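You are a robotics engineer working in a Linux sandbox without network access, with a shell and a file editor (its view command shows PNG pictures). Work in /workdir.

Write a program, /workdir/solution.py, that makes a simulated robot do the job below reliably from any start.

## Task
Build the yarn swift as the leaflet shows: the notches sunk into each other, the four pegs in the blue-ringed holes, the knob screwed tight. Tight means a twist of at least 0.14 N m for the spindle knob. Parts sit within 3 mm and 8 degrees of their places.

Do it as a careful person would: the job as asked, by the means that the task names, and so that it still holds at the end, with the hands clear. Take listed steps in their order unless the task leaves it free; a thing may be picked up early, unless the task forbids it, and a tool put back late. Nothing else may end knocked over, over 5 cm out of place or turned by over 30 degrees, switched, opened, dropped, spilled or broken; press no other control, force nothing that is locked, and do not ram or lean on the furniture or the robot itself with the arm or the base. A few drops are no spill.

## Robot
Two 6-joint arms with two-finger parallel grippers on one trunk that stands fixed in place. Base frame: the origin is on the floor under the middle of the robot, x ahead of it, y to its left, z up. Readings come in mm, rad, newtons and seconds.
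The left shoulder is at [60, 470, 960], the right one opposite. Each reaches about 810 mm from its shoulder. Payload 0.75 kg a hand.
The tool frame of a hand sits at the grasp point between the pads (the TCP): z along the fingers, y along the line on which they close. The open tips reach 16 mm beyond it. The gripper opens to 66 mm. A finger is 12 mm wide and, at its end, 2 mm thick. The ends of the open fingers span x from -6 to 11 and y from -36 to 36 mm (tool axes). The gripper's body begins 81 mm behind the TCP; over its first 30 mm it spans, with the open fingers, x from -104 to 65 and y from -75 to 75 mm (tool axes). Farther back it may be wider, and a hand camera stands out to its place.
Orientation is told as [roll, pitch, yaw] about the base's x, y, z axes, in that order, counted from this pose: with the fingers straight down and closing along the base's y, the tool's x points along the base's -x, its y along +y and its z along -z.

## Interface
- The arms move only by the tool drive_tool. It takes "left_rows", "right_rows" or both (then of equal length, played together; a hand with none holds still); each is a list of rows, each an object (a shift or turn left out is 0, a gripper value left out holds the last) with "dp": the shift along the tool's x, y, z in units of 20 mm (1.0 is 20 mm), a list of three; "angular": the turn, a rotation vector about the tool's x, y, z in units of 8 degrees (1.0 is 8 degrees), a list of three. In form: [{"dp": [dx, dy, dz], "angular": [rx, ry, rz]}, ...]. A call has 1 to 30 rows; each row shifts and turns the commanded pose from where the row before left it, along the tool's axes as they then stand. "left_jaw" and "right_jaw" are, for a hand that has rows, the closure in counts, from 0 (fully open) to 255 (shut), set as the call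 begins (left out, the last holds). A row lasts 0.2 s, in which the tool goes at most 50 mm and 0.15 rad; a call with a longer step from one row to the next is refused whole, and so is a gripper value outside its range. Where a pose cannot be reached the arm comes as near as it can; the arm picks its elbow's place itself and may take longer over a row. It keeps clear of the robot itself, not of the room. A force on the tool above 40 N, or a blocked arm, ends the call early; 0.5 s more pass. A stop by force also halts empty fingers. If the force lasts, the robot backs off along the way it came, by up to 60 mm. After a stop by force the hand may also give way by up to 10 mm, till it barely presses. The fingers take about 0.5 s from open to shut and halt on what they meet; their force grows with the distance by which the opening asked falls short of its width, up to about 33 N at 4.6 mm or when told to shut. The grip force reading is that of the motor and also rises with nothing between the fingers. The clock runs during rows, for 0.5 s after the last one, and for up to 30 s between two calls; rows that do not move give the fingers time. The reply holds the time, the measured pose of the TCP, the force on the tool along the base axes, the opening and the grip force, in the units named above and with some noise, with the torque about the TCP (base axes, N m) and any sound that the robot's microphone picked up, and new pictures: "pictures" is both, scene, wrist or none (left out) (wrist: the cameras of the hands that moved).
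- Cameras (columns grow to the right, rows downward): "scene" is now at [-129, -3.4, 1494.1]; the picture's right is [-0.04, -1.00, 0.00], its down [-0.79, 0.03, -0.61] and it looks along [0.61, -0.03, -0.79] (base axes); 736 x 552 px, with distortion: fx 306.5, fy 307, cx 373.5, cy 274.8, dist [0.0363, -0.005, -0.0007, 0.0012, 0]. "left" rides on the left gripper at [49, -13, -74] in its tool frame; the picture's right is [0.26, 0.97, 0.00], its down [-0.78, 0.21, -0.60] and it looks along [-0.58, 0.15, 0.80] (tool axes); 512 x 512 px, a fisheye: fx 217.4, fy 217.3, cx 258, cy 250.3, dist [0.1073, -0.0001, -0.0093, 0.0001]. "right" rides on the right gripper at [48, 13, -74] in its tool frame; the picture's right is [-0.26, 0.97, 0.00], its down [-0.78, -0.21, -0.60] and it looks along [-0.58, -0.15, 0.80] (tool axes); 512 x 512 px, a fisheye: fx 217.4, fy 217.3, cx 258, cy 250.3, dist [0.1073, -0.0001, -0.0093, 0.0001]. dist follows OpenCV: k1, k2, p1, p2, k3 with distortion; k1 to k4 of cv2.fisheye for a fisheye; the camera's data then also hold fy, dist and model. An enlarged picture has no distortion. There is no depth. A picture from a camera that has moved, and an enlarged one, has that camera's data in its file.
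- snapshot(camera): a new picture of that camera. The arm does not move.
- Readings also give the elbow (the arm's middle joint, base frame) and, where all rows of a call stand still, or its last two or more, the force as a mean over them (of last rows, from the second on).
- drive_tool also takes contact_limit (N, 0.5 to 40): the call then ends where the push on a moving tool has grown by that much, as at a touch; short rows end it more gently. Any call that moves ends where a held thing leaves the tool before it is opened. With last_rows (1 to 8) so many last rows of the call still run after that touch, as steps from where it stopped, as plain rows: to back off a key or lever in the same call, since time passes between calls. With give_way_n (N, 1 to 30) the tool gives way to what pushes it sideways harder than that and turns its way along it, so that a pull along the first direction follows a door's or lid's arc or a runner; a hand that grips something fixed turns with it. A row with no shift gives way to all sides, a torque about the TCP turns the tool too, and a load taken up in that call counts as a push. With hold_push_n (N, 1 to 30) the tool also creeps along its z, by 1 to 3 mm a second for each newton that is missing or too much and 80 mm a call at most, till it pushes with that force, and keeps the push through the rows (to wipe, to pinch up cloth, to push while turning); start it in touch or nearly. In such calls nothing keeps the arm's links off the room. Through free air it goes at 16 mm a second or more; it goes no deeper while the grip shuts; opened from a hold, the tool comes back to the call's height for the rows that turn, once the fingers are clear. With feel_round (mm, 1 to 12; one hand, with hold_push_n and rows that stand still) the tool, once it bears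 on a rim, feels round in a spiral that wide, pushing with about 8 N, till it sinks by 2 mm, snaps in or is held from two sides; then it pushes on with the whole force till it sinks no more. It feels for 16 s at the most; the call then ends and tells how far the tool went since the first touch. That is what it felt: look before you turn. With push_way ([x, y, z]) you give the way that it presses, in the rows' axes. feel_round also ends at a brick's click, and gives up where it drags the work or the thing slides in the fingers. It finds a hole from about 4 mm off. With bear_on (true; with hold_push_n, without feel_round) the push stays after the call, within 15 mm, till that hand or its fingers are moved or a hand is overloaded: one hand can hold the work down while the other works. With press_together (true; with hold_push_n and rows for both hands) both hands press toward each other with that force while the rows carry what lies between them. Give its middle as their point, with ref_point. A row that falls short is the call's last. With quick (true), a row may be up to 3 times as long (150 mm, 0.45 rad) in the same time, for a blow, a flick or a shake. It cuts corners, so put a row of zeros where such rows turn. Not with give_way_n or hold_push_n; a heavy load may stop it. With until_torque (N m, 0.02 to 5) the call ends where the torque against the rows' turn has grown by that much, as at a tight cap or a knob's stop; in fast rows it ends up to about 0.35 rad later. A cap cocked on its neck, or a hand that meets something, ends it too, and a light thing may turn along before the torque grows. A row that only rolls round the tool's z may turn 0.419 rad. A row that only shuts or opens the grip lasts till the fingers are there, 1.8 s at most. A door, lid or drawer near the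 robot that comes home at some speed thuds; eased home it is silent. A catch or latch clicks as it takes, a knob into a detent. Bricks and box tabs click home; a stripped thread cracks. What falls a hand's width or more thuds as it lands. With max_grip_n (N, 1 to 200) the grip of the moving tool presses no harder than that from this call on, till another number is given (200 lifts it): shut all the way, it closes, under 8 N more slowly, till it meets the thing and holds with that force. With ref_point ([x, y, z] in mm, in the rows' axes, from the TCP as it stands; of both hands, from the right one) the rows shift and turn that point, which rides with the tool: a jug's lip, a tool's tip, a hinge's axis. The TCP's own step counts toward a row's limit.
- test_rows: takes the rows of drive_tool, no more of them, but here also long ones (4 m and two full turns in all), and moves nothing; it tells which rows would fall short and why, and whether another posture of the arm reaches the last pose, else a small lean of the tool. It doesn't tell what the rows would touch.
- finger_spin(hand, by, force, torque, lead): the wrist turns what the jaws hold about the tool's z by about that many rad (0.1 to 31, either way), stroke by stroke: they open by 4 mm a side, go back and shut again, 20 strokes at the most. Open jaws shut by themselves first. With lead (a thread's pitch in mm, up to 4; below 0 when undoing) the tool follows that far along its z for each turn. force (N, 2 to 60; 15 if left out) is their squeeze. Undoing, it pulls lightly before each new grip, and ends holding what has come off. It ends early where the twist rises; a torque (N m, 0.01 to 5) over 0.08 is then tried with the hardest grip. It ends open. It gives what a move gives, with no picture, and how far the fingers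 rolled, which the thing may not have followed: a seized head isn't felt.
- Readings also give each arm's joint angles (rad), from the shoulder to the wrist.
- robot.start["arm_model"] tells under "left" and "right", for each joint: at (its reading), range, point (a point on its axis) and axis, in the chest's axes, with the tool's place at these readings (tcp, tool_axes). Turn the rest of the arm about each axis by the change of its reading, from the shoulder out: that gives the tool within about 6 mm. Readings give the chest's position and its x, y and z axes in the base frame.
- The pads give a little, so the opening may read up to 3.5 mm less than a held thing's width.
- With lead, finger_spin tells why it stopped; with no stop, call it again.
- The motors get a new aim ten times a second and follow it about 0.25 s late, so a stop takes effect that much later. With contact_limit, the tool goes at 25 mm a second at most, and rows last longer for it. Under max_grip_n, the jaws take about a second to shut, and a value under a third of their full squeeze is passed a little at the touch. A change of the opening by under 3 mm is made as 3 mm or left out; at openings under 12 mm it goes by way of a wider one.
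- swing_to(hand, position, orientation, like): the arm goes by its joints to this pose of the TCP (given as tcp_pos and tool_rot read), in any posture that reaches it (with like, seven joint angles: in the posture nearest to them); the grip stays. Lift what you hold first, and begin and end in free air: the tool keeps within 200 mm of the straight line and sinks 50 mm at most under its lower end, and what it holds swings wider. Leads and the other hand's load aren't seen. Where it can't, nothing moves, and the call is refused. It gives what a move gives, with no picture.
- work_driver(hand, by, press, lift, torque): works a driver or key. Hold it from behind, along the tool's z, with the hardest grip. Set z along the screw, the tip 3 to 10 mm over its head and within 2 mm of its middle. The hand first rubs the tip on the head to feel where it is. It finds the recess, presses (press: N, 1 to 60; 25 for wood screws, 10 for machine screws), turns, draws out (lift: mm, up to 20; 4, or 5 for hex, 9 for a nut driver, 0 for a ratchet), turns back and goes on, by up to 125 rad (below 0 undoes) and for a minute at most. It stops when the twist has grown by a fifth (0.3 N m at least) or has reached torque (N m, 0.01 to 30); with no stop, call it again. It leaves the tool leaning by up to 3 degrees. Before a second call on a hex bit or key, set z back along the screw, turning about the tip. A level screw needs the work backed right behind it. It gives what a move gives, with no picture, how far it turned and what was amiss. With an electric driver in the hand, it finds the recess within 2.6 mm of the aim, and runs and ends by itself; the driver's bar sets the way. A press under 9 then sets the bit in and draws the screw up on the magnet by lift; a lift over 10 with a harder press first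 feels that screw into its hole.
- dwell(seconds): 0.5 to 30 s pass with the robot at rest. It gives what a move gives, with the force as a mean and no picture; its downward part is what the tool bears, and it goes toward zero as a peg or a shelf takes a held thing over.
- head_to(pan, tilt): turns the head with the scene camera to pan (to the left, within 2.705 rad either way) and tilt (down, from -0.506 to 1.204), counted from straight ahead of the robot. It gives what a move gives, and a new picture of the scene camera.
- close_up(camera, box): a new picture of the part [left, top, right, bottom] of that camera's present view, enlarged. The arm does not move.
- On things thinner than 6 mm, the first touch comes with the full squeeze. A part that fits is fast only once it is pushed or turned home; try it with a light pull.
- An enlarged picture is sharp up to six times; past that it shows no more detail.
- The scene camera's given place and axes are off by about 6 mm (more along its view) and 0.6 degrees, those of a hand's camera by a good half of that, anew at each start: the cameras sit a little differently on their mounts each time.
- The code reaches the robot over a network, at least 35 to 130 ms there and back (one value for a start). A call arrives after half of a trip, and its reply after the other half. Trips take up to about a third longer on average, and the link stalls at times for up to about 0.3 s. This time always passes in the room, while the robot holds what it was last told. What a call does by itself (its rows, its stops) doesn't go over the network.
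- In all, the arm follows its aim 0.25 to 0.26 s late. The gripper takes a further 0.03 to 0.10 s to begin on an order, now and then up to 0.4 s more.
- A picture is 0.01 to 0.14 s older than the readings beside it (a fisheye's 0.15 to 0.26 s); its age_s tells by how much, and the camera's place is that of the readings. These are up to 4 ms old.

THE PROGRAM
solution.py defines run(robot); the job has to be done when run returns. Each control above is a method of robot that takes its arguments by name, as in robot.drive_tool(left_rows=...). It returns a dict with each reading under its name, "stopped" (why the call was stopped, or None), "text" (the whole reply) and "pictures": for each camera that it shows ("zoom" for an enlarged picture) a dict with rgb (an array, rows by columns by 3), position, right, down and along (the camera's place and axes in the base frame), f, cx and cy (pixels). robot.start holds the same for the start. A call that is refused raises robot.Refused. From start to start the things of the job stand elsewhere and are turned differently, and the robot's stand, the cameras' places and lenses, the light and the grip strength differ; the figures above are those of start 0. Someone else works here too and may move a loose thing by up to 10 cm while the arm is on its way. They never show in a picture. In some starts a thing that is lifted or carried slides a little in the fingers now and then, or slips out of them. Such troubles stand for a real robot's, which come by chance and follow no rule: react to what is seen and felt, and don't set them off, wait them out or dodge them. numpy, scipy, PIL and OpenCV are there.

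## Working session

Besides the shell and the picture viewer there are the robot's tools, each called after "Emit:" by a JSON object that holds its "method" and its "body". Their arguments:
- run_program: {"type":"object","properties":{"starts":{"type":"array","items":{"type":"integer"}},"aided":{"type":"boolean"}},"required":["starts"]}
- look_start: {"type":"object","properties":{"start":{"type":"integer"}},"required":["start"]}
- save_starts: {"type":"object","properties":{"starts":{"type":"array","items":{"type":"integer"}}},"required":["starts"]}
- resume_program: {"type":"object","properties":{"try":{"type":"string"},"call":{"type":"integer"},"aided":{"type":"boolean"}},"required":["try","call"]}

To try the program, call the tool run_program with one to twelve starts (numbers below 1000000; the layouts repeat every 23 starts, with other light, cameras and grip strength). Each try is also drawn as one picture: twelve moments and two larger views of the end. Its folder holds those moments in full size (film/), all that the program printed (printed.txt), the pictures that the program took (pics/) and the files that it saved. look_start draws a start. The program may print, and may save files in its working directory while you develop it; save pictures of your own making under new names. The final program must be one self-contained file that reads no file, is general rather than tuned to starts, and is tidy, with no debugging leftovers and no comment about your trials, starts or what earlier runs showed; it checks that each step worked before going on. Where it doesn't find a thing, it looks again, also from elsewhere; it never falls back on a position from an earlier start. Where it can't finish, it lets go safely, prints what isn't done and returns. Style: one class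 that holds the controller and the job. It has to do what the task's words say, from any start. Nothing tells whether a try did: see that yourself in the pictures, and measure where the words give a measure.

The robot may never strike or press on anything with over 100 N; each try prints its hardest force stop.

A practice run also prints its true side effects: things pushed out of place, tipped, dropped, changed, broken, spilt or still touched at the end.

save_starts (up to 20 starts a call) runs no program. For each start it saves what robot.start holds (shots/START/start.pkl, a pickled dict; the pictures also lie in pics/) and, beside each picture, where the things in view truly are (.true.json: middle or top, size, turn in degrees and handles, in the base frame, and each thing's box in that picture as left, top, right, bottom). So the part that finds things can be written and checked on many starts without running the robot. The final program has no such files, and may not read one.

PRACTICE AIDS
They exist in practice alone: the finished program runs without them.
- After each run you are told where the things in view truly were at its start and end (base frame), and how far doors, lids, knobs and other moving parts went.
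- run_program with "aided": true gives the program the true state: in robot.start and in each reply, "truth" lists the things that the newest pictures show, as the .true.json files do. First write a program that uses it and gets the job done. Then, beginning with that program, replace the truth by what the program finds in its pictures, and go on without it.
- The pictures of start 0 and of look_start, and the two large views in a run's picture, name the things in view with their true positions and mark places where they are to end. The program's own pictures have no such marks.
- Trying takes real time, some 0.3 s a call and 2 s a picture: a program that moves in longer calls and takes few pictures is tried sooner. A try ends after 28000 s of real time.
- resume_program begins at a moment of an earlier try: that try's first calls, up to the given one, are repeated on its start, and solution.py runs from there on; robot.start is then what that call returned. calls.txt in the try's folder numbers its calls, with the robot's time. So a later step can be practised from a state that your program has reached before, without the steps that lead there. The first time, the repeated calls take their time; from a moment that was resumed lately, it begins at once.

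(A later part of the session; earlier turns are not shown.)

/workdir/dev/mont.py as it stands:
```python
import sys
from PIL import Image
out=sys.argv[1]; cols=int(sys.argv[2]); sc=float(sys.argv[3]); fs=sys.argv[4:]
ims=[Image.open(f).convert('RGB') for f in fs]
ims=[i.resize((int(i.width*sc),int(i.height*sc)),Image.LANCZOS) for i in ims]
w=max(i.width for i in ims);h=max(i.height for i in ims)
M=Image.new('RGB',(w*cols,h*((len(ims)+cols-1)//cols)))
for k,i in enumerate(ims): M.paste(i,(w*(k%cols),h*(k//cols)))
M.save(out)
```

```bash
cd /workdir && cat src/d_plan.py
```

```text
# ---------------------------------------------------------------- room to move

PINCH = np.array([1.0, 0.0, 8.0])
TIPS = np.array([[-2.3, 0.0, 16.2], [8.1, 0.0, 16.2]])
FULL_GAP = 66.0
FINGER_BALLS = np.array([(x, y, z, radius) for xs, y, z, radius in (
    ((0.5, 5.5), 1.0, 13.5, 2.5), ((-2, 7), 2.5, 6, 3.5), ((-3, 6), 5, -2, 5), ((-4, 6), 7.5, -12, 7.5),
    ((-6, 8), 13, -27, 12), ((-9, 9), 20, -46, 16), ((-12, 8), 22, -68, 18)) for x in xs])
HAND_BALLS = np.array([(x, y, -99, 19) for x in (-15, 15) for y in (-58, -29, 0, 29, 58)] + [
    (47, -10, -90, 21), (47, 10, -90, 21), (-78, -12, -106, 27), (-78, 12, -106, 27), (-50, 0, -122, 32),
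    (0, 0, -140, 45), (0, 0, -200, 45)], float)


def finger_balls(gap):
    balls = FINGER_BALLS + (0, gap / 2, 0, 0)
    return np.vstack([balls, balls * (1, -1, 1, 1)])


def part_balls(part):
    """Balls (x, y, z, radius) that roughly fill a part, in its own axes."""
    balls = []
    for solid in part.solids:
        low, high = solid.corners.min(0), solid.corners.max(0)
        radius = max((high - low).min() / 2, 4.0)
        counts = np.ceil((high - low) / (2.5 * radius)).astype(int)
        steps = [np.linspace(a + radius, b - radius, n) if n > 1 else [(a + b) / 2] for a, b, n in zip(low, high, counts)]
        balls += [(*point, radius) for point in itertools.product(*steps)]
    return np.array(balls)


def spread_balls(poses, balls):
    """The balls as each of these poses carries them."""
    centres = np.einsum('kij,nj->kni', poses[:, :3, :3], balls[:, :3]) + poses[:, None, :3, 3]
    return np.dstack([centres, np.broadcast_to(balls[:, 3], centres.shape[:2])])


def balls_of(part):
    return spread_balls(world(part)[None], part_balls(part))


def arm_balls(arm, poses):
    """The hand without its fingers, and the forearm, at each of these tool poses."""
    swing, lift = solve(arm, poses).T[:2]
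    way = np.column_stack([np.cos(swing) * np.cos(lift), np.sin(swing) * np.cos(lift), -np.sin(lift)])
    hand = spread_balls(poses, HAND_BALLS)
    elbow = np.column_stack([arm.shoulder + arm.lengths[1] * way, np.full(len(poses), 40.0)])
    share = np.array([0.2, 0.4, 0.6, 0.8, 1.0])[:, None]
    return np.hstack([hand, hand[:, -1:] * (1 - share) + elbow[:, None] * share])


def room(balls, bodies, enough=30.0):
    """For each set of balls, the least distance to any of the bodies, up to enough."""
    least = np.full(balls.shape[:2], enough)
    for body in bodies:
        local = carry(inverse(world(body)), balls[..., :3])
        reach = balls[..., 3:] + enough
        near = ((local > body.low - reach) & (local < body.high + reach)).all(-1)
        for solid in body.solids if near.any() else ():
            low, high = solid.corners.min(0), solid.corners.max(0)
            beyond = np.abs(local[near] - (low + high) / 2) - (high - low) / 2
            if solid.kind != 'wedge':
                beyond = np.column_stack([np.hypot(*local[near].T[:2]) - high[0], beyond[:, 2]])
            distance = np.linalg.norm(np.maximum(beyond, 0), axis=1) + np.minimum(beyond.max(1), 0)
            least[near] = np.minimum(least[near], distance - balls[near][:, 3])
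    return least.min(1)


def strain(arm, poses):
    """How awkward each tool pose is for the arm; inf where it is out of reach."""
    joints = solve(arm, inverse(error_terms(arm, arm.joints)[2]) @ poses) - arm.errors[0]
    margin = np.minimum(joints - arm.lowest, arm.highest - joints)
    cost = 12 * np.maximum(0.85 - joints[..., 2], 0) ** 2 + 3 * np.maximum(0.55 - margin[..., 5], 0)
    cost += 3 * np.maximum(0.7 - joints[..., 4], 0) + 0.3 * np.maximum(np.abs(joints[..., 3]) - 0.7, 0)
    cost += 12 * (np.maximum(1 - margin / (0.2, 0.08, 0.2, 0.3, 0.3, 0.3), 0) ** 2).sum(-1)
    return np.where((margin > 0.03).all(-1), cost, np.inf)


def crowding(distance, wanted):
    return np.where(distance > 0, 3 * np.maximum(1 - distance / wanted, 0) ** 2, np.inf)


def grip_at(point, heading, lean, up):
    """A tool that pinches this point; if it leans, it is raised till its tips reach no deeper for that."""
    pose = tool_pose(point, heading, lean) @ rigid(-PINCH)
    dip = ((point - carry(pose, TIPS)) @ up).max()
    return moved(pose, max(dip - (TIPS[0, 2] - PINCH[2]), 0) * up)


def is_bar(part):
    return part.name.endswith(('foot', 'arm'))


def is_stick(part):
    return part.name.startswith(('peg', 'post'))


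def is_peg(part):
    return part.name.startswith('peg')


def width_of(part):
    return 14.0 if is_stick(part) else part.high[1] - part.low[1]


def rolled(bar, quarters):
    """A turn of a bar about its long middle line."""
    return rigid(bar.top / 2 * UP, (quarters * np.pi / 2, 0, 0)) @ rigid(-bar.top / 2 * UP)


def rests_of(part):
    """The ways a part can rest on the table: its pose about the middle of its footprint, and its size there."""
    (x0, _, _), (x1, _, height), width = part.low, part.high, width_of(part)
    rests = [] if is_stick(part) else [(rigid((-(x0 + x1) / 2, 0, 0)), (x1 - x0, width, min(height, 24)))]
    if is_stick(part) or part.name in ('spacer', 'knob'):
        rests.append((rigid((-height / 2, 0, width / 2), (0, np.pi / 2, 0)), (height, width, width)))
    for quarters in (1, -1, 2)[:2 if part.name == 'long foot' else 3 * is_bar(part)]:
        size = (x1 - x0, width, part.top) if quarters == 2 else (x1 - x0, part.top, width)
        rests.append((rigid((-(x0 + x1) / 2, 0, (size[2] - part.top) / 2)) @ rolled(part, quarters), size))
    return rests


def grips_of(part, to_mount, up=UP):
    """The ways to hold a part that lies with this side up: tool poses in its axes, and how much each is to be avoided."""
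    headings, face = np.arange(24) * 15 * DEG, np.eye(4)
    if is_bar(part):
        quarters = round(np.arctan2(-up[1], up[2]) / (np.pi / 2))
        face, balance = rolled(part, quarters), 34 if part.name == 'long foot' else 0
        height = 16 if quarters % 2 else 14 if to_mount and part.name in ('short foot', 'upper arm') else 11
        ways = [((balance + x, 0, height), heading, lean, (x / (60 if quarters else 30)) ** 2)
                for x in ((0,) if to_mount and not quarters else (-75, -50, -25, 0, 25, 50, 75, 100, -100))
                for heading in (0, np.pi) for lean in (-25, -12, 0, 12, 24, 35, 45) if abs(balance + x) > 30 or not quarters]
    elif up[2] < 0.5:
        heights = (part.high[2] / 2,) if not is_stick(part) else (50, 70) if to_mount else (24, 55, 86)
        ways = [(height * UP + 2 * up, heading, sign * lean, 0) for height in heights
                for heading, sign in ((0, 1), (np.pi, -1)) for lean in (48, 55, 62, 76, 90, 104, 118, 132)]
    elif is_stick(part):
        ways = [((0, 0, 50), heading, lean, (lean < 20) * 1.0) for heading in headings for lean in (0, 12, 24, 34, 44)]
    elif to_mount and part.name == 'knob':
        ways = [((-PINCH[0] * np.cos(heading), -PINCH[0] * np.sin(heading), 12), heading, 0, 0) for heading in headings]
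    else:
        height = {'spacer': 20, 'washer': 9.7, 'knob': 12}[part.name]
        ways = [((0, 0, height), heading, lean, 0) for heading in headings for lean in (-25, 0, 12, 24, 36, 44, 51)]
    grips = face @ np.array([grip_at(point, heading, lean * DEG, up @ face[:3, :3]) for point, heading, lean, _ in ways])
    leans = np.arccos(np.clip(-grips[:, :3, 2] @ up, -1, 1))
    return grips, np.array([way[3] for way in ways]) + (leans / (35 * DEG)) ** 2


def span_of(part, grip):
    """How thick a part is between the fingers."""
    return part.top if is_bar(part) and abs(grip[2, 1]) > 0.7 else width_of(part)


def turns_of(part):
    """The turns about its own axis that a part may have on its seat."""
    count = 1 if part.name == 'long foot' else 2 if is_bar(part) or part.name == 'post' else 8 if is_peg(part) else 24
    return np.array([flat(0, 0, 0, 2 * np.pi * k / count) for k in range(count)])


def with_twist(cost):
    """The cost of each of a peg's turns. It slides in at every other one, and a twist to the next wedges it."""
    return (cost + np.minimum(np.roll(cost, 1, -1), np.roll(cost, -1, -1))) / 2 + np.tile([np.inf, 0], 4)


def bar_balls(x0, x1, radius, z, yaw=0.0):
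    along = np.linspace(x0 + radius, x1 - radius, int((x1 - x0) / 22))
    return np.column_stack([along * np.cos(yaw), along * np.sin(yaw), 0 * along + z, 0 * along + radius])


def flats(xs, ys, yaws):
    return np.array([flat(x, y, TABLE, yaw) for x in xs for y in ys for yaw in yaws])


# What the swift takes up, in the long foot's axes: its feet, and its arms with the pegs.
FEET = np.vstack([bar_balls(-120, 200, 19, 10), bar_balls(-120, 120, 19, 10, np.pi / 2)])
CROWN = np.vstack([bar_balls(-160, 160, 16, 59, yaw) for yaw in (np.pi / 4, -np.pi / 4)])
SHADE = CROWN * (1, 1, 0.2, 1)

# The steps of the leaflet: what each part sits on, where, and how far above its seat it first meets it.
SEATS = {
    'short foot': ('long foot', flat(0, 0, 0, np.pi / 2), 80), 'spacer': ('long foot', flat(0, 0, 20), 70),
    'lower arm': ('long foot', flat(0, 0, 50, np.pi / 4), 40), 'upper arm': ('lower arm', flat(0, 0, 0, np.pi / 2), 31),
    'washer': ('long foot', flat(0, 0, 68), 22), 'knob': ('long foot', flat(0, 0, 78), 12),
    'peg 1': ('lower arm', flat(RING_RADIUS, 0, 2), 16), 'peg 2': ('lower arm', flat(-RING_RADIUS, 0, 2), 16),
    'peg 3': ('upper arm', flat(RING_RADIUS, 0, 2), 16), 'peg 4': ('upper arm', flat(-RING_RADIUS, 0, 2), 16),
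    'post': ('long foot', flat(POST_RADIUS, 0, 4), 16),
}
STEPS = ['overview', 'long foot', *SEATS, 'final check']
SEEK_ORDER = ['block', 'long foot', 'upper arm', 'lower arm', 'short foot', 'spacer', 'washer', 'knob', 'post',
              'peg 1', 'peg 2', 'peg 3', 'peg 4']


def place_of(name):
    """A part's place in the finished swift, in the long foot's axes."""
    return place_of(SEATS[name][0]) @ SEATS[name][1] if name in SEATS else np.eye(4)


def drop_of(part):
    """How high above its seat the fingers leave a part: a bar may cross under them, a thread hold it up."""
    return {'short foot': 15.5, 'upper arm': 12.0, 'knob': 7.0}.get(part.name, 0.0)


def off_axis(knob):
    """Whether the held knob is too far off the wrist's axis to be screwed on."""
    return np.hypot(*carry(knob.pose, (0, 0, 6))[:2]) > 3 or tilt_of(TOOL_DOWN @ knob.pose[:3, :3]) > 6 * DEG


def in_the_way(part, sites, margin=0.0):
    """For each place of the long foot, whether this part would hinder the work there."""
    clear = room(spread_balls(sites, FEET[:14] if part.name == 'short foot' else FEET), [part])
    if part.name in ('upper arm', 'washer', 'knob'):
        clear = np.minimum(clear, room(spread_balls(sites, SHADE), [part], 60) - (0 if is_bar(part) else 28))
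    return clear < margin + (14 if is_bar(part) else 24)
```

```bash
cd /workdir && cat src/e_job.py
```

```text
# ---------------------------------------------------------------- the job

MEETING = (380, 0, 1030)
STROKE = 1.5 * np.pi
SNUG, TIGHT = 0.1, 0.24
PATIENCE = 8

# Where to aim, try after try, when a part catches: x and y at a hole, the yaw in degrees at a notch.
PROBES = [(0, 0, 0), (0, 0, 0), (1.5, 0, 0.8), (-1.5, 0, -0.8), (0, 1.5, 0), (0, -1.5, 1.5), (0, 0, -1.5),
          (2, 2, 0.5), (-2, -2, -0.5), (-2, 2, 2.2), (2, -2, -2.2), (0, 0, 0)]

# From where the left hand looks over the table: x, y, heading and lean in degrees. The right hand mirrors it.
VIEWPOINTS = [(430, 330, -20, 0), (400, 140, -100, 0), (480, 250, -20, 25), (400, 430, 70, 0)]
CORNER_VIEWPOINTS = [(330, 40, -175, 10), (330, 330, -160, 10), (560, 420, 0, 25), (500, 90, -40, 25)]


def lookout(arm, x, y, heading, lean):
    sign = SIDES[arm.side]
    return tool_pose((x, sign * y, 940), sign * heading * DEG, lean * DEG)


class Setback(Exception):
    """A step has not worked; it may be tried again after a new look at the table."""


class SwiftBuilder:
    """Keeps a model of the table true to the pictures, and moves the arms to build the swift."""

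    def __init__(self, robot):
        self.robot = robot
        self.troubles = (Setback, robot.Refused, ValueError)
        self.arms = [make_arm(robot.start, side) for side in SIDES]
        self.parts = kit()
        self.foot, self.block = self.parts['long foot'], self.parts['block']
        self.missing, self.unsure, self.done, self.homes = set(self.parts), set(), set(), {}
        self.setbacks = dict.fromkeys(STEPS, 0)
        self.head = frame('head')
        self.stand = frame('stand', [box('unknown', -300, 182, -640, 640, 780, 837)])
        self.leaflet = frame('leaflet', [box('unknown', 0, 200, -205, 205, 0, 60),
                                         box('unknown', 15, 190, -205, 205, 60, 140),
                                         box('unknown', 40, 160, -205, 205, 140, 270)])
        self.leaflet.pose = flat(2000, 0, TABLE)
        self.table = self.site = None
        self.note(robot.start)

    # ------------------------------------------------------------ moving

    def note(self, reply):
        for arm in self.arms:
            arm.joints, arm.gap = solve(arm, read_pose(reply, arm.side)), reply[arm.side + '_finger_gap']
            arm.hand.pose = true_pose(arm, arm.joints)
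            swing, lift, bend = arm.joints[:3]
            arm.forearm.pose = flat(*chain(arm, arm.joints)[2][2], swing) @ rigid(turn=(0, lift + bend, 0))
            for blade, sign in zip(arm.fingers, (1, -1)):
                blade.pose = rigid((0, sign * arm.gap / 2, 0))
        return reply

    def lead(self, arm, commands, gap=None, **options):
        """Sends the arm through these joint commands. Tells whether it was stopped."""
        poses = [chain(arm, arm.command)[0]]
        for command in commands:
            only_rolls = np.abs(command - arm.command)[:5].max() < 1e-9
            poses += between(poses[-1], chain(arm, command)[0], 45, 0.4 if only_rolls else 0.14)
            arm.command = command
        rows = rows_through(poses) + [{}] * (2 if gap is None else 4)
        if gap is not None:
            options[arm.side + '_jaw'] = int(np.clip((FULL_GAP - gap) * 255 / FULL_GAP, 0, 255))
            arm.shut = gap == 0
        for first in range(0, len(rows), 30):
            reply = self.note(self.robot.drive_tool(**{arm.side + '_rows': rows[first:first + 30]}, **options))
            fell_short = 'out of reach' in reply['text']
            if reply['stopped'] or fell_short:
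                self.anchor(arm)
                break
        if arm.held and arm.gap < arm.held_gap - 5:
            part, arm.held = arm.held, None
            part.parent, part.pose = arm.source
            self.missing.add(part.name)
            raise Setback(f'the {part.name} has slipped out of the fingers')
        if fell_short:
            raise Setback(f'the {arm.side} hand has fallen short of its aim')
        return bool(reply['stopped'])

    def anchor(self, arm):
        """Tells the arm by numbers to stay where it is, so that all later rows start from a known command."""
        arm.command = command_for(arm, arm.joints, 0)
        pose = chain(arm, arm.command)[0]
        angles = Rotation.from_matrix(pose[:3, :3] @ TOOL_DOWN).as_euler('xyz')
        self.note(self.robot.swing_to(hand=arm.side, position=pose[:3, 3].tolist(), orientation=angles.tolist()))
        arm.lag_doubt[:, 0, 0] += 0.005 ** 2

    def drive(self, arm, path, gap=None, free=True):
        """Leads the arm through these joint readings, allowing for its droop and its joints' friction."""
        before, last, way, commands = arm.joints, arm.joints, np.zeros(6), []
        for joints in path:
            moves = np.abs(joints - last) > 0.001
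            way, last = np.where(moves, np.sign(joints - last), way), np.where(moves, joints, last)
            commands.append(command_for(arm, joints, way))
        if self.lead(arm, commands, gap):
            raise Setback(f'the {arm.side} hand was stopped on its way')
        if free:
            learn_lags(arm, before, way)

    def move(self, arm, goal, step=15.0, free=True):
        """A straight move of the tool to a true pose; free tells that it is not meant to touch anything."""
        self.drive(arm, [readings_for(arm, pose) for pose in between(arm.hand.pose, goal, step)], free=free)

    def rise(self, arm, height, **options):
        self.move(arm, moved(arm.hand.pose, height * UP), **options)

    def settle(self, arm, goal, point=PINCH, tolerance=1.3):
        """Repeats a move till this point of the tool is where the goal puts it."""
        for _ in range(3):
            miss = (carry(arm.hand.pose, point) - carry(goal, point)) * (1, 1, 0.5)
            if np.linalg.norm(miss) < tolerance and np.linalg.norm(turn_of(inverse(goal) @ arm.hand.pose)) < 0.02:
                break
            self.move(arm, goal)

    def set_gap(self, arm, gap):
        self.lead(arm, [], gap)

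    def things(self, *but):
        """The parts whose places are known, without these and what they carry."""
        but += tuple(self.parts[name] for name in self.missing)
        return [part for part in self.parts.values() if not any(carries(node, part) for node in but)]

    def holder(self, part):
        return next((arm for arm in self.arms if arm.held is part), None)

    def is_holding(self):
        return any(arm.held for arm in self.arms)

    def other(self, arm):
        return self.arms[arm is self.arms[0]]

    def clearance(self, arm, poses, gap):
        """How much room the whole arm and what it holds have at each of these tool poses."""
        balls = finger_balls(gap)
        if arm.held:
            balls = np.vstack([balls, spread_balls(arm.held.pose[None], part_balls(arm.held))[0]])
        balls = np.hstack([spread_balls(poses, balls), arm_balls(arm, poses)])
        distance = room(balls, self.things(arm.hand) + [self.stand, self.leaflet])
        return np.minimum(np.minimum(distance, (balls[..., 2] - balls[..., 3]).min(1) - TABLE), self.apart(arm, balls))

    def apart(self, arm, balls):
        """How far each set of balls keeps from the other arm, less a margin."""
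        other = self.other(arm)
        pose = other.hand.pose[None]
        least = np.full(balls.shape[:2], np.inf)
        for *centre, radius in np.hstack([arm_balls(other, pose), spread_balls(pose, finger_balls(other.gap))])[0]:
            least = np.minimum(least, np.linalg.norm(balls[..., :3] - centre, axis=2) - balls[..., 3] - radius)
        return least.min(1) - 10

    def travel(self, arm, goal, gap=None):
        """Takes the tool to a pose in free air, by the lowest way that keeps clear of everything."""
        start, widest, best = arm.hand.pose, max(arm.gap, gap or 0), (-np.inf, None)
        low = min(start[2, 3], goal[2, 3])
        for height in low + np.array([0, 25, 50, 75, 100, 130, 160, 200, 250, 300]):
            raised = [moved(pose, max(height - pose[2, 3], 0) * UP) for pose in (start, goal)]
            ends = [np.clip(readings_for(arm, pose), arm.lowest, arm.highest) for pose in raised]
            path = [readings_for(arm, pose) for pose in between(start, raised[0], 20)]
            path += list(np.linspace(*ends, int(np.max(np.abs(ends[1] - ends[0]) / JOINT_PACE)) + 2))
            path += [readings_for(arm, pose) for pose in between(raised[1], goal, 20)]
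            path = np.clip(path, arm.lowest, arm.highest)
            poses = np.array([true_pose(arm, joints) for joints in path])
            distance = self.clearance(arm, poses, widest)
            away = [np.linalg.norm(poses[:, :2, 3] - end[:2, 3], axis=1) + 150 * np.abs(path - joints)[:, 3:].max(1)
                    for end, joints in zip((start, goal), ends)]
            wanted = np.minimum(np.minimum(distance[0] + 0.4 * away[0], distance[-1] + 0.4 * away[1]) - 4, 20)
            spare = np.min(distance - wanted)
            best = max(best, (spare, path), key=lambda option: option[0])
            if spare >= 0:
                break
        if best[0] < -12 or np.linalg.norm(poses[-1, :3, 3] - goal[:3, 3]) > 20:
            raise Setback(f'there is no free way for the {arm.side} hand')
        self.drive(arm, best[1], gap)

    def way_out(self, pose, gap, part=None):
        """The way, per mm of height, by which the fingers leave a pose, with a part if given: straight up unless
        the stand or the swift overhangs them."""
        balls = spread_balls(pose[None], finger_balls(gap))[0]
        balls = np.vstack([balls, balls_of(part)[0]]) if part else balls
        above = [self.stand] + [body for body in self.things() if body.name in ('lower arm', 'upper arm') and body.name in self.done]

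        def clear(way):
            shifts = np.array([rigid(min(height, 20) * (way - UP) + height * UP) for height in range(20, 130, 10)])
            return room(spread_balls(shifts, balls), above, 14).min()

        ways = [UP + slant * unit(pose[:3, 0] * (1, 1, 0)) for slant in (0, 0.6, -0.6, 1.2, -1.2, 2, -2)]
        return max(ways, key=lambda way: clear(way) - 4 * np.linalg.norm(way))

    def park(self, arm):
        goal = tool_pose((230, SIDES[arm.side] * 660, 1000), SIDES[arm.side] * 45 * DEG)
        if np.linalg.norm(arm.hand.pose[:3, 3] - goal[:3, 3]) > 40 and not arm.held:
            self.travel(arm, goal)

    # ------------------------------------------------------------ seeing

    def scenery(self):
        hands = [node for arm in self.arms for node in arm.fingers + [arm.hand, arm.forearm]]
        return self.things() + [self.stand, self.leaflet] + hands

    def play(self, part):
        """How far a part may have gone since it was last seen, as a covariance in its own axes."""
        if self.holder(part) and is_stick(part):
            lever = np.eye(6)
            lever[:3, 3:] = np.cross(np.eye(3), carry(inverse(part.pose), PINCH))
            return lever @ doubt_of(0.8, 2, 0.03, 0.001) @ lever.T
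        if self.holder(part):
            return doubt_of(2, 2, 0.04, 0.04 if is_bar(part) else 0.001)
        if part.parent is None:
            return sliding(part, 2)
        return doubt_of(0.3, 0.2, 0.005, {'lower arm': 0.05, 'upper arm': 0.01, 'short foot': 0.01}.get(part.name, 0))

    def scene_picture(self):
        for arm in self.arms:
            self.park(arm)
        wide = self.note(self.robot.head_to(pan=0, tilt=0.9))['pictures']['scene']
        tiles = []
        for span in ((-780, -230), (-270, 270), (230, 780)):
            corners = [(x, y, z) for x, z in ((210, TABLE), (780, TABLE + 60)) for y in span]
            pixels = project(wide, carry(inverse(given_pose(wide)), corners))[0]
            edges = np.clip(np.r_[pixels.min(0), pixels.max(0)], 0, wide['rgb'].shape[1::-1] * 2)
            tiles.append(self.robot.close_up(camera='scene', box=edges.round().tolist())['pictures']['zoom'])
        if self.table is None:
            self.head.pose = given_pose(wide)
        return develop(stitch(tiles), self.head)

    def snapshot(self, arm):
        return develop(self.robot.snapshot(camera=arm.side)['pictures'][arm.side], arm.camera)

    def find_table(self, picture):
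        """Finds the table's outline, in the scene camera's axes, and the place of the leaflet."""
        look, seen, green = plan_view(picture, TABLE)
        corners = cv2.convexHull(GRID[largest(green)][:, :2].astype(np.float32))[:, 0]
        self.table = carry(inverse(self.head.pose), np.column_stack([corners, np.full(len(corners), TABLE)]))
        paper = seen & ~green & (likeness(look, 'nylon') > 0.3) & self.on_table(GRID) & (GRID[..., 0] > 450)
        paper = largest(cv2.morphologyEx(paper.astype(np.uint8), cv2.MORPH_OPEN, np.ones((5, 5))))
        columns = np.flatnonzero(paper.any(0))
        if len(columns) * CELL < 200:
            return
        front = GRID[paper.argmax(0)[columns], columns]
        lines = [(slope, np.median(front[:, 0] - slope * front[:, 1])) for slope in np.arange(-0.7, 0.7, 0.01)]
        slope, x = min(lines, key=lambda line: np.minimum(np.abs(front[:, 0] - np.polyval(line, front[:, 1])), 10).sum())
        y = np.mean(np.percentile(front[np.abs(front[:, 0] - x - slope * front[:, 1]) < 8, 1], (0, 100)))
        self.leaflet.pose = flat(x + slope * y, y, TABLE, -np.arctan(slope))

    def on_table(self, points, margin=0.0):
        eye, rays = self.head.pose[:3, 3], self.table @ self.head.pose[:3, :3].T
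        corners = (eye + rays * (TABLE - eye[2]) / rays[:, 2:])[:, :2]
        inward = unit(np.roll(corners, -1, 0) - corners)[:, ::-1] * (-1, 1)
        return (np.asarray(points)[..., :2] @ inward.T - (inward * corners).sum(1)).min(-1) > margin

    def locate(self, picture, part):
        """Fits a part, with all it carries, to a picture, starting near its place in the model.

        Returns the share of its borders that were found, and how many were expected."""
        bodies, is_long = self.scenery(), (part.high - part.low).max() > 100
        if self.holder(part):
            slides = spread(rigid(PINCH), (14, 2), 0, (14, 2), 0, (0.4, 0.04), 0)
            poses, doubt = [slide @ rigid(-PINCH) @ part.pose for slide in slides], self.play(part)
        elif part.parent is None:
            level = flat(*part.pose[:3, 3], yaw_of(part.pose) if is_bar(part) else 0)
            slides = spread(level, (45 if is_bar(part) else 9, 3), (9, 3), 0, 0, 0, (0.05, 0.025) if is_long else 0)
            poses, doubt = [slide @ inverse(level) @ part.pose for slide in slides], sliding(part, 6)
        elif part.name == 'lower arm' and part.name in self.done:
            poses, doubt = spread(part.pose, 0, 0, 0, 0, 0, (1.56, 0.02)), self.play(part)
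        else:
            lean, lowest = (0.09, 0.03) if is_stick(part) else 0, min(part.pose[2, 3], SEATS[part.name][1][2, 3]) - 2
            poses = spread(part.pose, 0, 0, (21, 1.5), lean, lean, (0.6, 0.03) if is_bar(part) else 0)
            poses = [pose for pose in poses if pose[2, 3] > lowest]
< truncated lines 274-280 >
... if is_long and part.parent is None else 15), count, part.pose))
        share, count, part.pose = max(fits, key=lambda option: option[0])
        return share, count

    def places_for(self, picture, part):
        """Where a missing part may be, by the picture's colours: (score, parent, pose)."""
        places = [(0.7, part.parent, part.pose)] if part.pose[2, 3] or part.parent else []
        if part.name == self.next_step() and part.name in SEATS:
            places.append((0.7, self.parts[SEATS[part.name][0]], SEATS[part.name][1]))
        eye = world(picture['camera'])[:3, 3]
        for rest, (length, width, height) in rests_of(part)[:None if self.done else 1]:
            look, seen, _ = plan_view(picture, TABLE + height / 2)
            chance = likeness(look, list(LOOKS)[part.solids[0].material]) * seen
            chance *= picture['camera'] is not self.head or self.on_table(GRID, -10)
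            cells = chance > 0.1
            chance[cells] *= trace(self.scenery(), eye, unit(GRID[cells] + (TABLE + height / 2) * UP - eye))[2] < 0
            count = 2 if part is self.foot or is_stick(part) else 12 if tilt_of(rest) > 1 and not is_bar(part) else 1
            yaws = np.arange(count) * 2 * np.pi / count
            for score, place in patches(chance, length, width, 5 if self.done and tilt_of(rest) < 1 else 3):
                for level in (place @ flat(0, 0, TABLE, yaw) for yaw in yaws):
                    places.append((score, None, level @ rest))
                    raised = perch(level, length, eye, self.things())
                    if raised[2, 3] > TABLE + 4 and tilt_of(raised) < 0.45:
                        places.append((score - 0.05, None, raised @ rest))
        return places

    def seek(self, picture):
        """Looks for the missing parts all over a picture."""
        for name in [name for name in SEEK_ORDER if name in self.missing]:
            part = self.parts[name]
            if part.parent is not None and part.parent.name in self.missing or self.block.name in self.missing and is_stick(part):
                continue
            best = (0.0, part.parent, part.pose)
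            places = self.places_for(picture, part)
            self.missing.remove(name)
            for score, part.parent, part.pose in places:
                match = self.locate(picture, part)[0]
                if match > 0.6 and room(balls_of(part), [self.leaflet])[0] > -12:
                    best = max(best, (match + score - 0.2 * (tilt_of(part.pose) > 1), part.parent, part.pose),
                               key=lambda option: option[0])
            score, part.parent, part.pose = best
            if not score:
                self.missing.add(name)
            elif self.done and is_bar(part) and part.parent is None:
                self.unsure.add(name)
            elif part is self.block and self.parts['post'].parent is None and 'post' in self.missing:
                self.find_sticks(picture)
                return self.seek(picture)

    def find_sticks(self, picture):
        """Finds which holes of the block hold the pegs and the post."""
        holes = [flat(k * BLOCK_PITCH, 0, 8) for k in range(-2, 3)]
        shafts = np.array([carry(self.block.pose @ hole, np.outer(np.arange(30, 90, 5), UP)) for hole in holes])
        look = looks_of(sample(picture['balanced'], project(picture, carry(inverse(world(picture['camera'])), shafts))[0]))
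        red = likeness(look, 'red').mean(1).argmax()
        for stick, hole in zip(filter(is_stick, self.parts.values()), [holes.pop(red)] + holes):
            stick.parent, stick.pose = self.block, hole
            self.missing.discard(stick.name)

    def survey(self):
        """Checks with the scene camera that every part is where the model has it, and looks for those that are not."""
        picture = self.scene_picture()
        if self.table is None:
            self.find_table(picture)
            self.seek(picture)
        if 'lower arm' in self.done and self.foot.name not in self.missing:
            self.follow_turns(picture)
        for part in self.things() if self.done else ():
            if part.parent is None:
                self.follow_shift(picture, part)
        free = [(part, sliding(part, 8) if part.parent is None else self.play(part)) for part in self.things()]
        priors = [part.pose for part, _ in free]
        tally = fit([picture], self.scenery(), [(self.head, doubt_of(5, 7, 0.01, 0.01))] + free, (6, 3, 2, 2))[0]
        for (part, _), prior in zip(free, priors):
            count, found = tally[part.name]
            if found < 0.55 * count - 4 and not self.holder(part):
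                part.pose = prior
                if part.parent is None or is_stick(part):
                    self.missing.add(part.name)
        self.seek(picture)
        return picture

    def follow_shift(self, picture, part):
        """Finds a bar or the block after a shift along its length, which leaves its sides in place. Tells whether so."""
        if not (is_bar(part) or part is self.block) or ends_match(picture, self.scenery(), part) > 0.6:
            return False
        before, options = part.pose, []
        for part.pose in spread(before, (100, 25), 0, 0, 0, 0, 0):
            share, match = self.locate(picture, part)[0], ends_match(picture, self.scenery(), part)
            options.append((min(share, match) > 0.7, share + match, part.pose))
        found, _, pose = max(options, key=lambda option: option[:2])
        part.pose = pose if found and abs((inverse(before) @ pose)[0, 3]) > 5 else before
        return part.pose is not before

    def follow_turns(self, picture):
        """Finds how far the feet and the mounted arms have each turned about the spindle."""
        cross, before = self.parts['lower arm'], self.foot.pose
        attach(cross, None)
        search(picture, self.scenery(), self.foot, spread(before, (6, 3), (6, 3), 0, 0, 0, (0.75, 0.025)))
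        if self.locate(picture, self.foot)[0] < 0.6 or np.linalg.norm((self.foot.pose - before)[:3, 3]) > 20:
            self.foot.pose = before
        before = flat(*SEATS[cross.name][1][:3, 3], yaw_of(cross.pose) - yaw_of(self.foot.pose))
        cross.parent, cross.pose = self.foot, before
        found = self.locate(picture, cross)[0] > 0.5
        cross.pose = flat(0, 0, before[2, 3], yaw_of(cross.pose)) if found else before

    def look(self, arm, loose=None, picture=None):
        """Fits the hand and the parts to a picture of its camera and learns the arm's errors from it.

        loose is a part that may have moved more than usual. Returns, per part, the share of its borders found."""
        picture = picture or self.snapshot(arm)
        keep = np.r_[np.ones(24), np.full(6, error_terms(arm, arm.joints)[4])]
        arm.errors, arm.seen_at = arm.errors * keep.reshape(5, 6), arm.joints
        arm.doubt = arm.doubt * np.outer(keep, keep) + np.diag((1.03 - keep ** 2) * (np.arange(30) >= 24)
                                                              * ERROR_SIGMAS.ravel() ** 2)
        arm.hand.pose = expected = true_pose(arm, arm.joints)
        slopes, bodies = error_slopes(arm), self.scenery()
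        doubt = slopes @ arm.doubt @ slopes.T
        free = [(arm.hand, doubt)] + [(part, sliding(part, 4.5) if part is loose else self.play(part))
                                      for part in self.things()]
        priors = [arm.hold if node is arm.held else node.pose for node, _ in free]
        if np.trace(doubt[3:, 3:]) > 0.03 ** 2:
            turns = spread(np.eye(4), 0, 0, 0, (0.18, 0.02), (0.18, 0.02), (0.15, 0.03))
            search(picture, bodies, arm.hand, [expected @ arm.camera.pose @ turn @ inverse(arm.camera.pose)
                                               for turn in turns], 4)
        tally, covariance = fit([picture], bodies, free, (14, 7, 3, 2), priors)
        shares = {name: found / max(count, 10) for name, (count, found) in tally.items()}
        count, found = sum((tally[part.name] for part in self.things(arm.hand)), np.zeros(2))
        agrees = found > 0.5 * count + 10
        for (node, _), prior in zip(free[1:], priors[1:]):
            unseen = shares[node.name] < 0.4 and not any(child.parent is node for child in self.things())
            if unseen or not (agrees or node is arm.held):
                node.pose = prior
        if agrees:
            gain = arm.doubt @ slopes.T @ np.linalg.inv(doubt)
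            arm.errors = arm.errors + (gain @ twist_of(inverse(expected) @ arm.hand.pose)).reshape(5, 6)
            arm.doubt = arm.doubt - gain @ (doubt - covariance[:6, :6]) @ gain.T
        arm.hand.pose = true_pose(arm, arm.joints)
        if arm.held:
            self.follow_slide(arm, picture, shares[arm.held.name])
        return shares

    def fit_held_stick(self, arm, picture):
        """Fits a peg or the post that may have sunk or swung in the fingers. Returns the share of its borders found."""
        part, options = arm.held, []
        starts = [(arm.hold, 2, 0.04)] + [(arm.hold @ flat(0, 0, -sunk), 4, 0) for sunk in range(-6, 15, 2)]
        starts += [(swung @ rigid(-PINCH) @ arm.hold, 3, 0) for swung in spread(rigid(PINCH), 0, 0, 0, 0, (0.15, 0.05), 0)]
        for part.pose, reach, merit in starts:
            count, found = fit([picture], self.scenery(), [(part, self.play(part))], (reach, 2))[0][part.name]
            merit += 0 if is_peg(part) else 0.4 * top_contrast(picture, part)
            merit -= 0.02 * min(np.hypot(*(inverse(arm.hold) @ part.pose)[:2, 3]), 3)
            options.append((found / max(count, 10), merit, part.pose))
        share, _, part.pose = max(options, key=lambda option: option[0] + option[1])
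        return share

    def follow_slide(self, arm, picture, share):
        """Takes the held part's place in the fingers anew if it has slid."""
        part = arm.held
        if is_stick(part):
            share = self.fit_held_stick(arm, picture)
        fitted = part.pose
        if share < 0.6 and self.locate(picture, part)[0] < max(share + 0.14, 0.5):
            part.pose = fitted
        self.follow_shift(picture, part)
        slide = twist_of(inverse(rigid(PINCH)) @ part.pose @ inverse(arm.hold) @ rigid(PINCH))
        if np.linalg.norm(slide / (2.5, 2.5, 2.5, 0.045, 0.045, 0.045)) > 1:
            arm.hold = part.pose

    def watch(self, arm, part):
        """A look at a part that may have been pushed a little. Returns the picture and the share of its borders found."""
        picture, root = self.snapshot(arm), lineage(part)[-1]
        shares = self.look(arm, root, picture)
        if root is self.foot and 'lower arm' in self.done and min(shares[root.name], shares.get(part.name, 0)) < 0.45:
            self.follow_turns(picture)
            shares = self.look(arm, root, picture)
        return picture, shares.get(part.name, 0)

    def look_at(self, arm, part):
        """A look that has to show this part."""
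        picture, share = self.watch(arm, part)
        if self.follow_shift(picture, lineage(part)[-1]):
            raise Setback(f'the {part.name} has been moved')
        if share < 0.45:
            if is_stick(part) and self.locate(picture, part)[0] > 0.6:
                return
            if part.parent is None and part is not self.foot:
                self.missing.add(part.name)
                self.seek(picture)
            raise Setback(f'the {part.name} is not where it was')

    def view_from(self, arm, pose):
        self.park(self.other(arm))
        self.travel(arm, pose, FULL_GAP)
        return self.snapshot(arm)

    def look_for_missing(self):
        """Looks with the hands' cameras for the parts that the scene camera does not find."""
        for arm, viewpoint in itertools.product(self.arms, CORNER_VIEWPOINTS + VIEWPOINTS):
            if self.missing and not self.is_holding():
                picture = self.view_from(arm, lookout(arm, *viewpoint))
                self.look(arm, picture=picture)
                self.seek(picture)

    def inspect(self, bar):
        """Looks closely at a bar that may have fallen, to learn on which side it lies."""
        place, options = bar.pose, []
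        across = unit(np.cross(UP, place[:3, 0]))
        views = np.array([tool_pose(carry(place, bar.top / 2 * UP), heading * DEG, lean * DEG) @ flat(0, 0, -distance)
                          for heading in range(0, 360, 20) for lean in (20, 40) for distance in (100, 170)])
        cost = np.array([self.effort(arm, views, None, FULL_GAP) for arm in self.arms])
        hand, view = np.unravel_index((cost + views[:, 2, 3] / 70 + 2 * np.abs(views[:, :3, 1] @ across)).argmin(), cost.shape)
        arm = self.arms[hand]
        picture = self.view_from(arm, views[view])
        self.missing.add(bar.name)
        self.look(arm, picture=picture)
        self.missing.remove(bar.name)
        for quarters, aside in itertools.product(range(4), (0, -14, 14)):
            pose = place @ rolled(bar, quarters)
            lift = (np.abs(pose[2, 1:3]) - np.abs(place[2, 1:3])) @ (width_of(bar), bar.top) / 2
            if bar is not self.foot or pose[2, 2] > -0.5:
                bar.pose = moved(pose, aside * across + lift * UP)
                share, count = self.locate(picture, bar)
                options.append(((share - 0.7) * count, bar.pose))
        evidence, pose = max(options, key=lambda option: option[0])
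        bar.pose = pose if evidence > 0 else place
        self.unsure.discard(bar.name)

    def calibrate(self, arm):
        """Learns how the camera sits on the hand and how the arm errs."""
        mount = doubt_of(4, 4, 0.005, 0.005)
        for viewpoint in VIEWPOINTS:
            picture, before = self.view_from(arm, lookout(arm, *viewpoint)), arm.camera.pose
            if np.trace(mount) > 9:
                search(picture, arm.fingers, arm.camera,
                       [moved(arm.mount, shift) for shift in itertools.product(np.arange(-12, 13, 1.5), repeat=3)])
            tally, covariance = fit([picture], arm.fingers, [(arm.camera, mount)], (5, 3, 2), [before])
            if tally['finger'][1] > 0.6 * tally['finger'][0]:
                mount = covariance
            else:
                arm.camera.pose = before
            self.look(arm, picture=picture)

    def sits(self, picture, part):
        """Whether a part is seen on its seat; if so the model puts it right there, else where it is seen."""
        seat = part.pose
        share, count = self.locate(picture, part)
        off = inverse(seat) @ part.pose
        height, lean = (1.5, min(2.2 + self.setbacks[part.name] / 2, 6)) if is_peg(part) else (2.8, 6)
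        if count < 15 or share > 0.45 and off[2, 3] < height and tilt_of(off) < lean * DEG:
            part.pose = flat(*seat[:3, 3], yaw_of(part.pose if part.name == 'lower arm' and count >= 15 else seat))
            return True
        if share <= 0.45:
            part.pose = seat
        return False
```

```bash
cd /workdir && python dev/mont.py /tmp/m.png 3 1 runs/079_start178/o440.jpg runs/079_start178/o442.jpg runs/079_start178/o450.jpg && ls runs/079_start178/pics | head -30
```

```text
487_zoom.json
487_zoom.png
490_right.json
490_right.png
492_right.json
492_right.png
500_right.json
500_right.png
513_scene.json
513_scene.png
514_zoom.json
514_zoom.png
515_zoom.json
515_zoom.png
516_zoom.json
516_zoom.png
527_scene.json
527_scene.png
528_zoom.json
528_zoom.png
529_zoom.json
529_zoom.png
530_zoom.json
530_zoom.png
541_scene.json
541_scene.png
542_zoom.json
542_zoom.png
543_zoom.json
543_zoom.png
```

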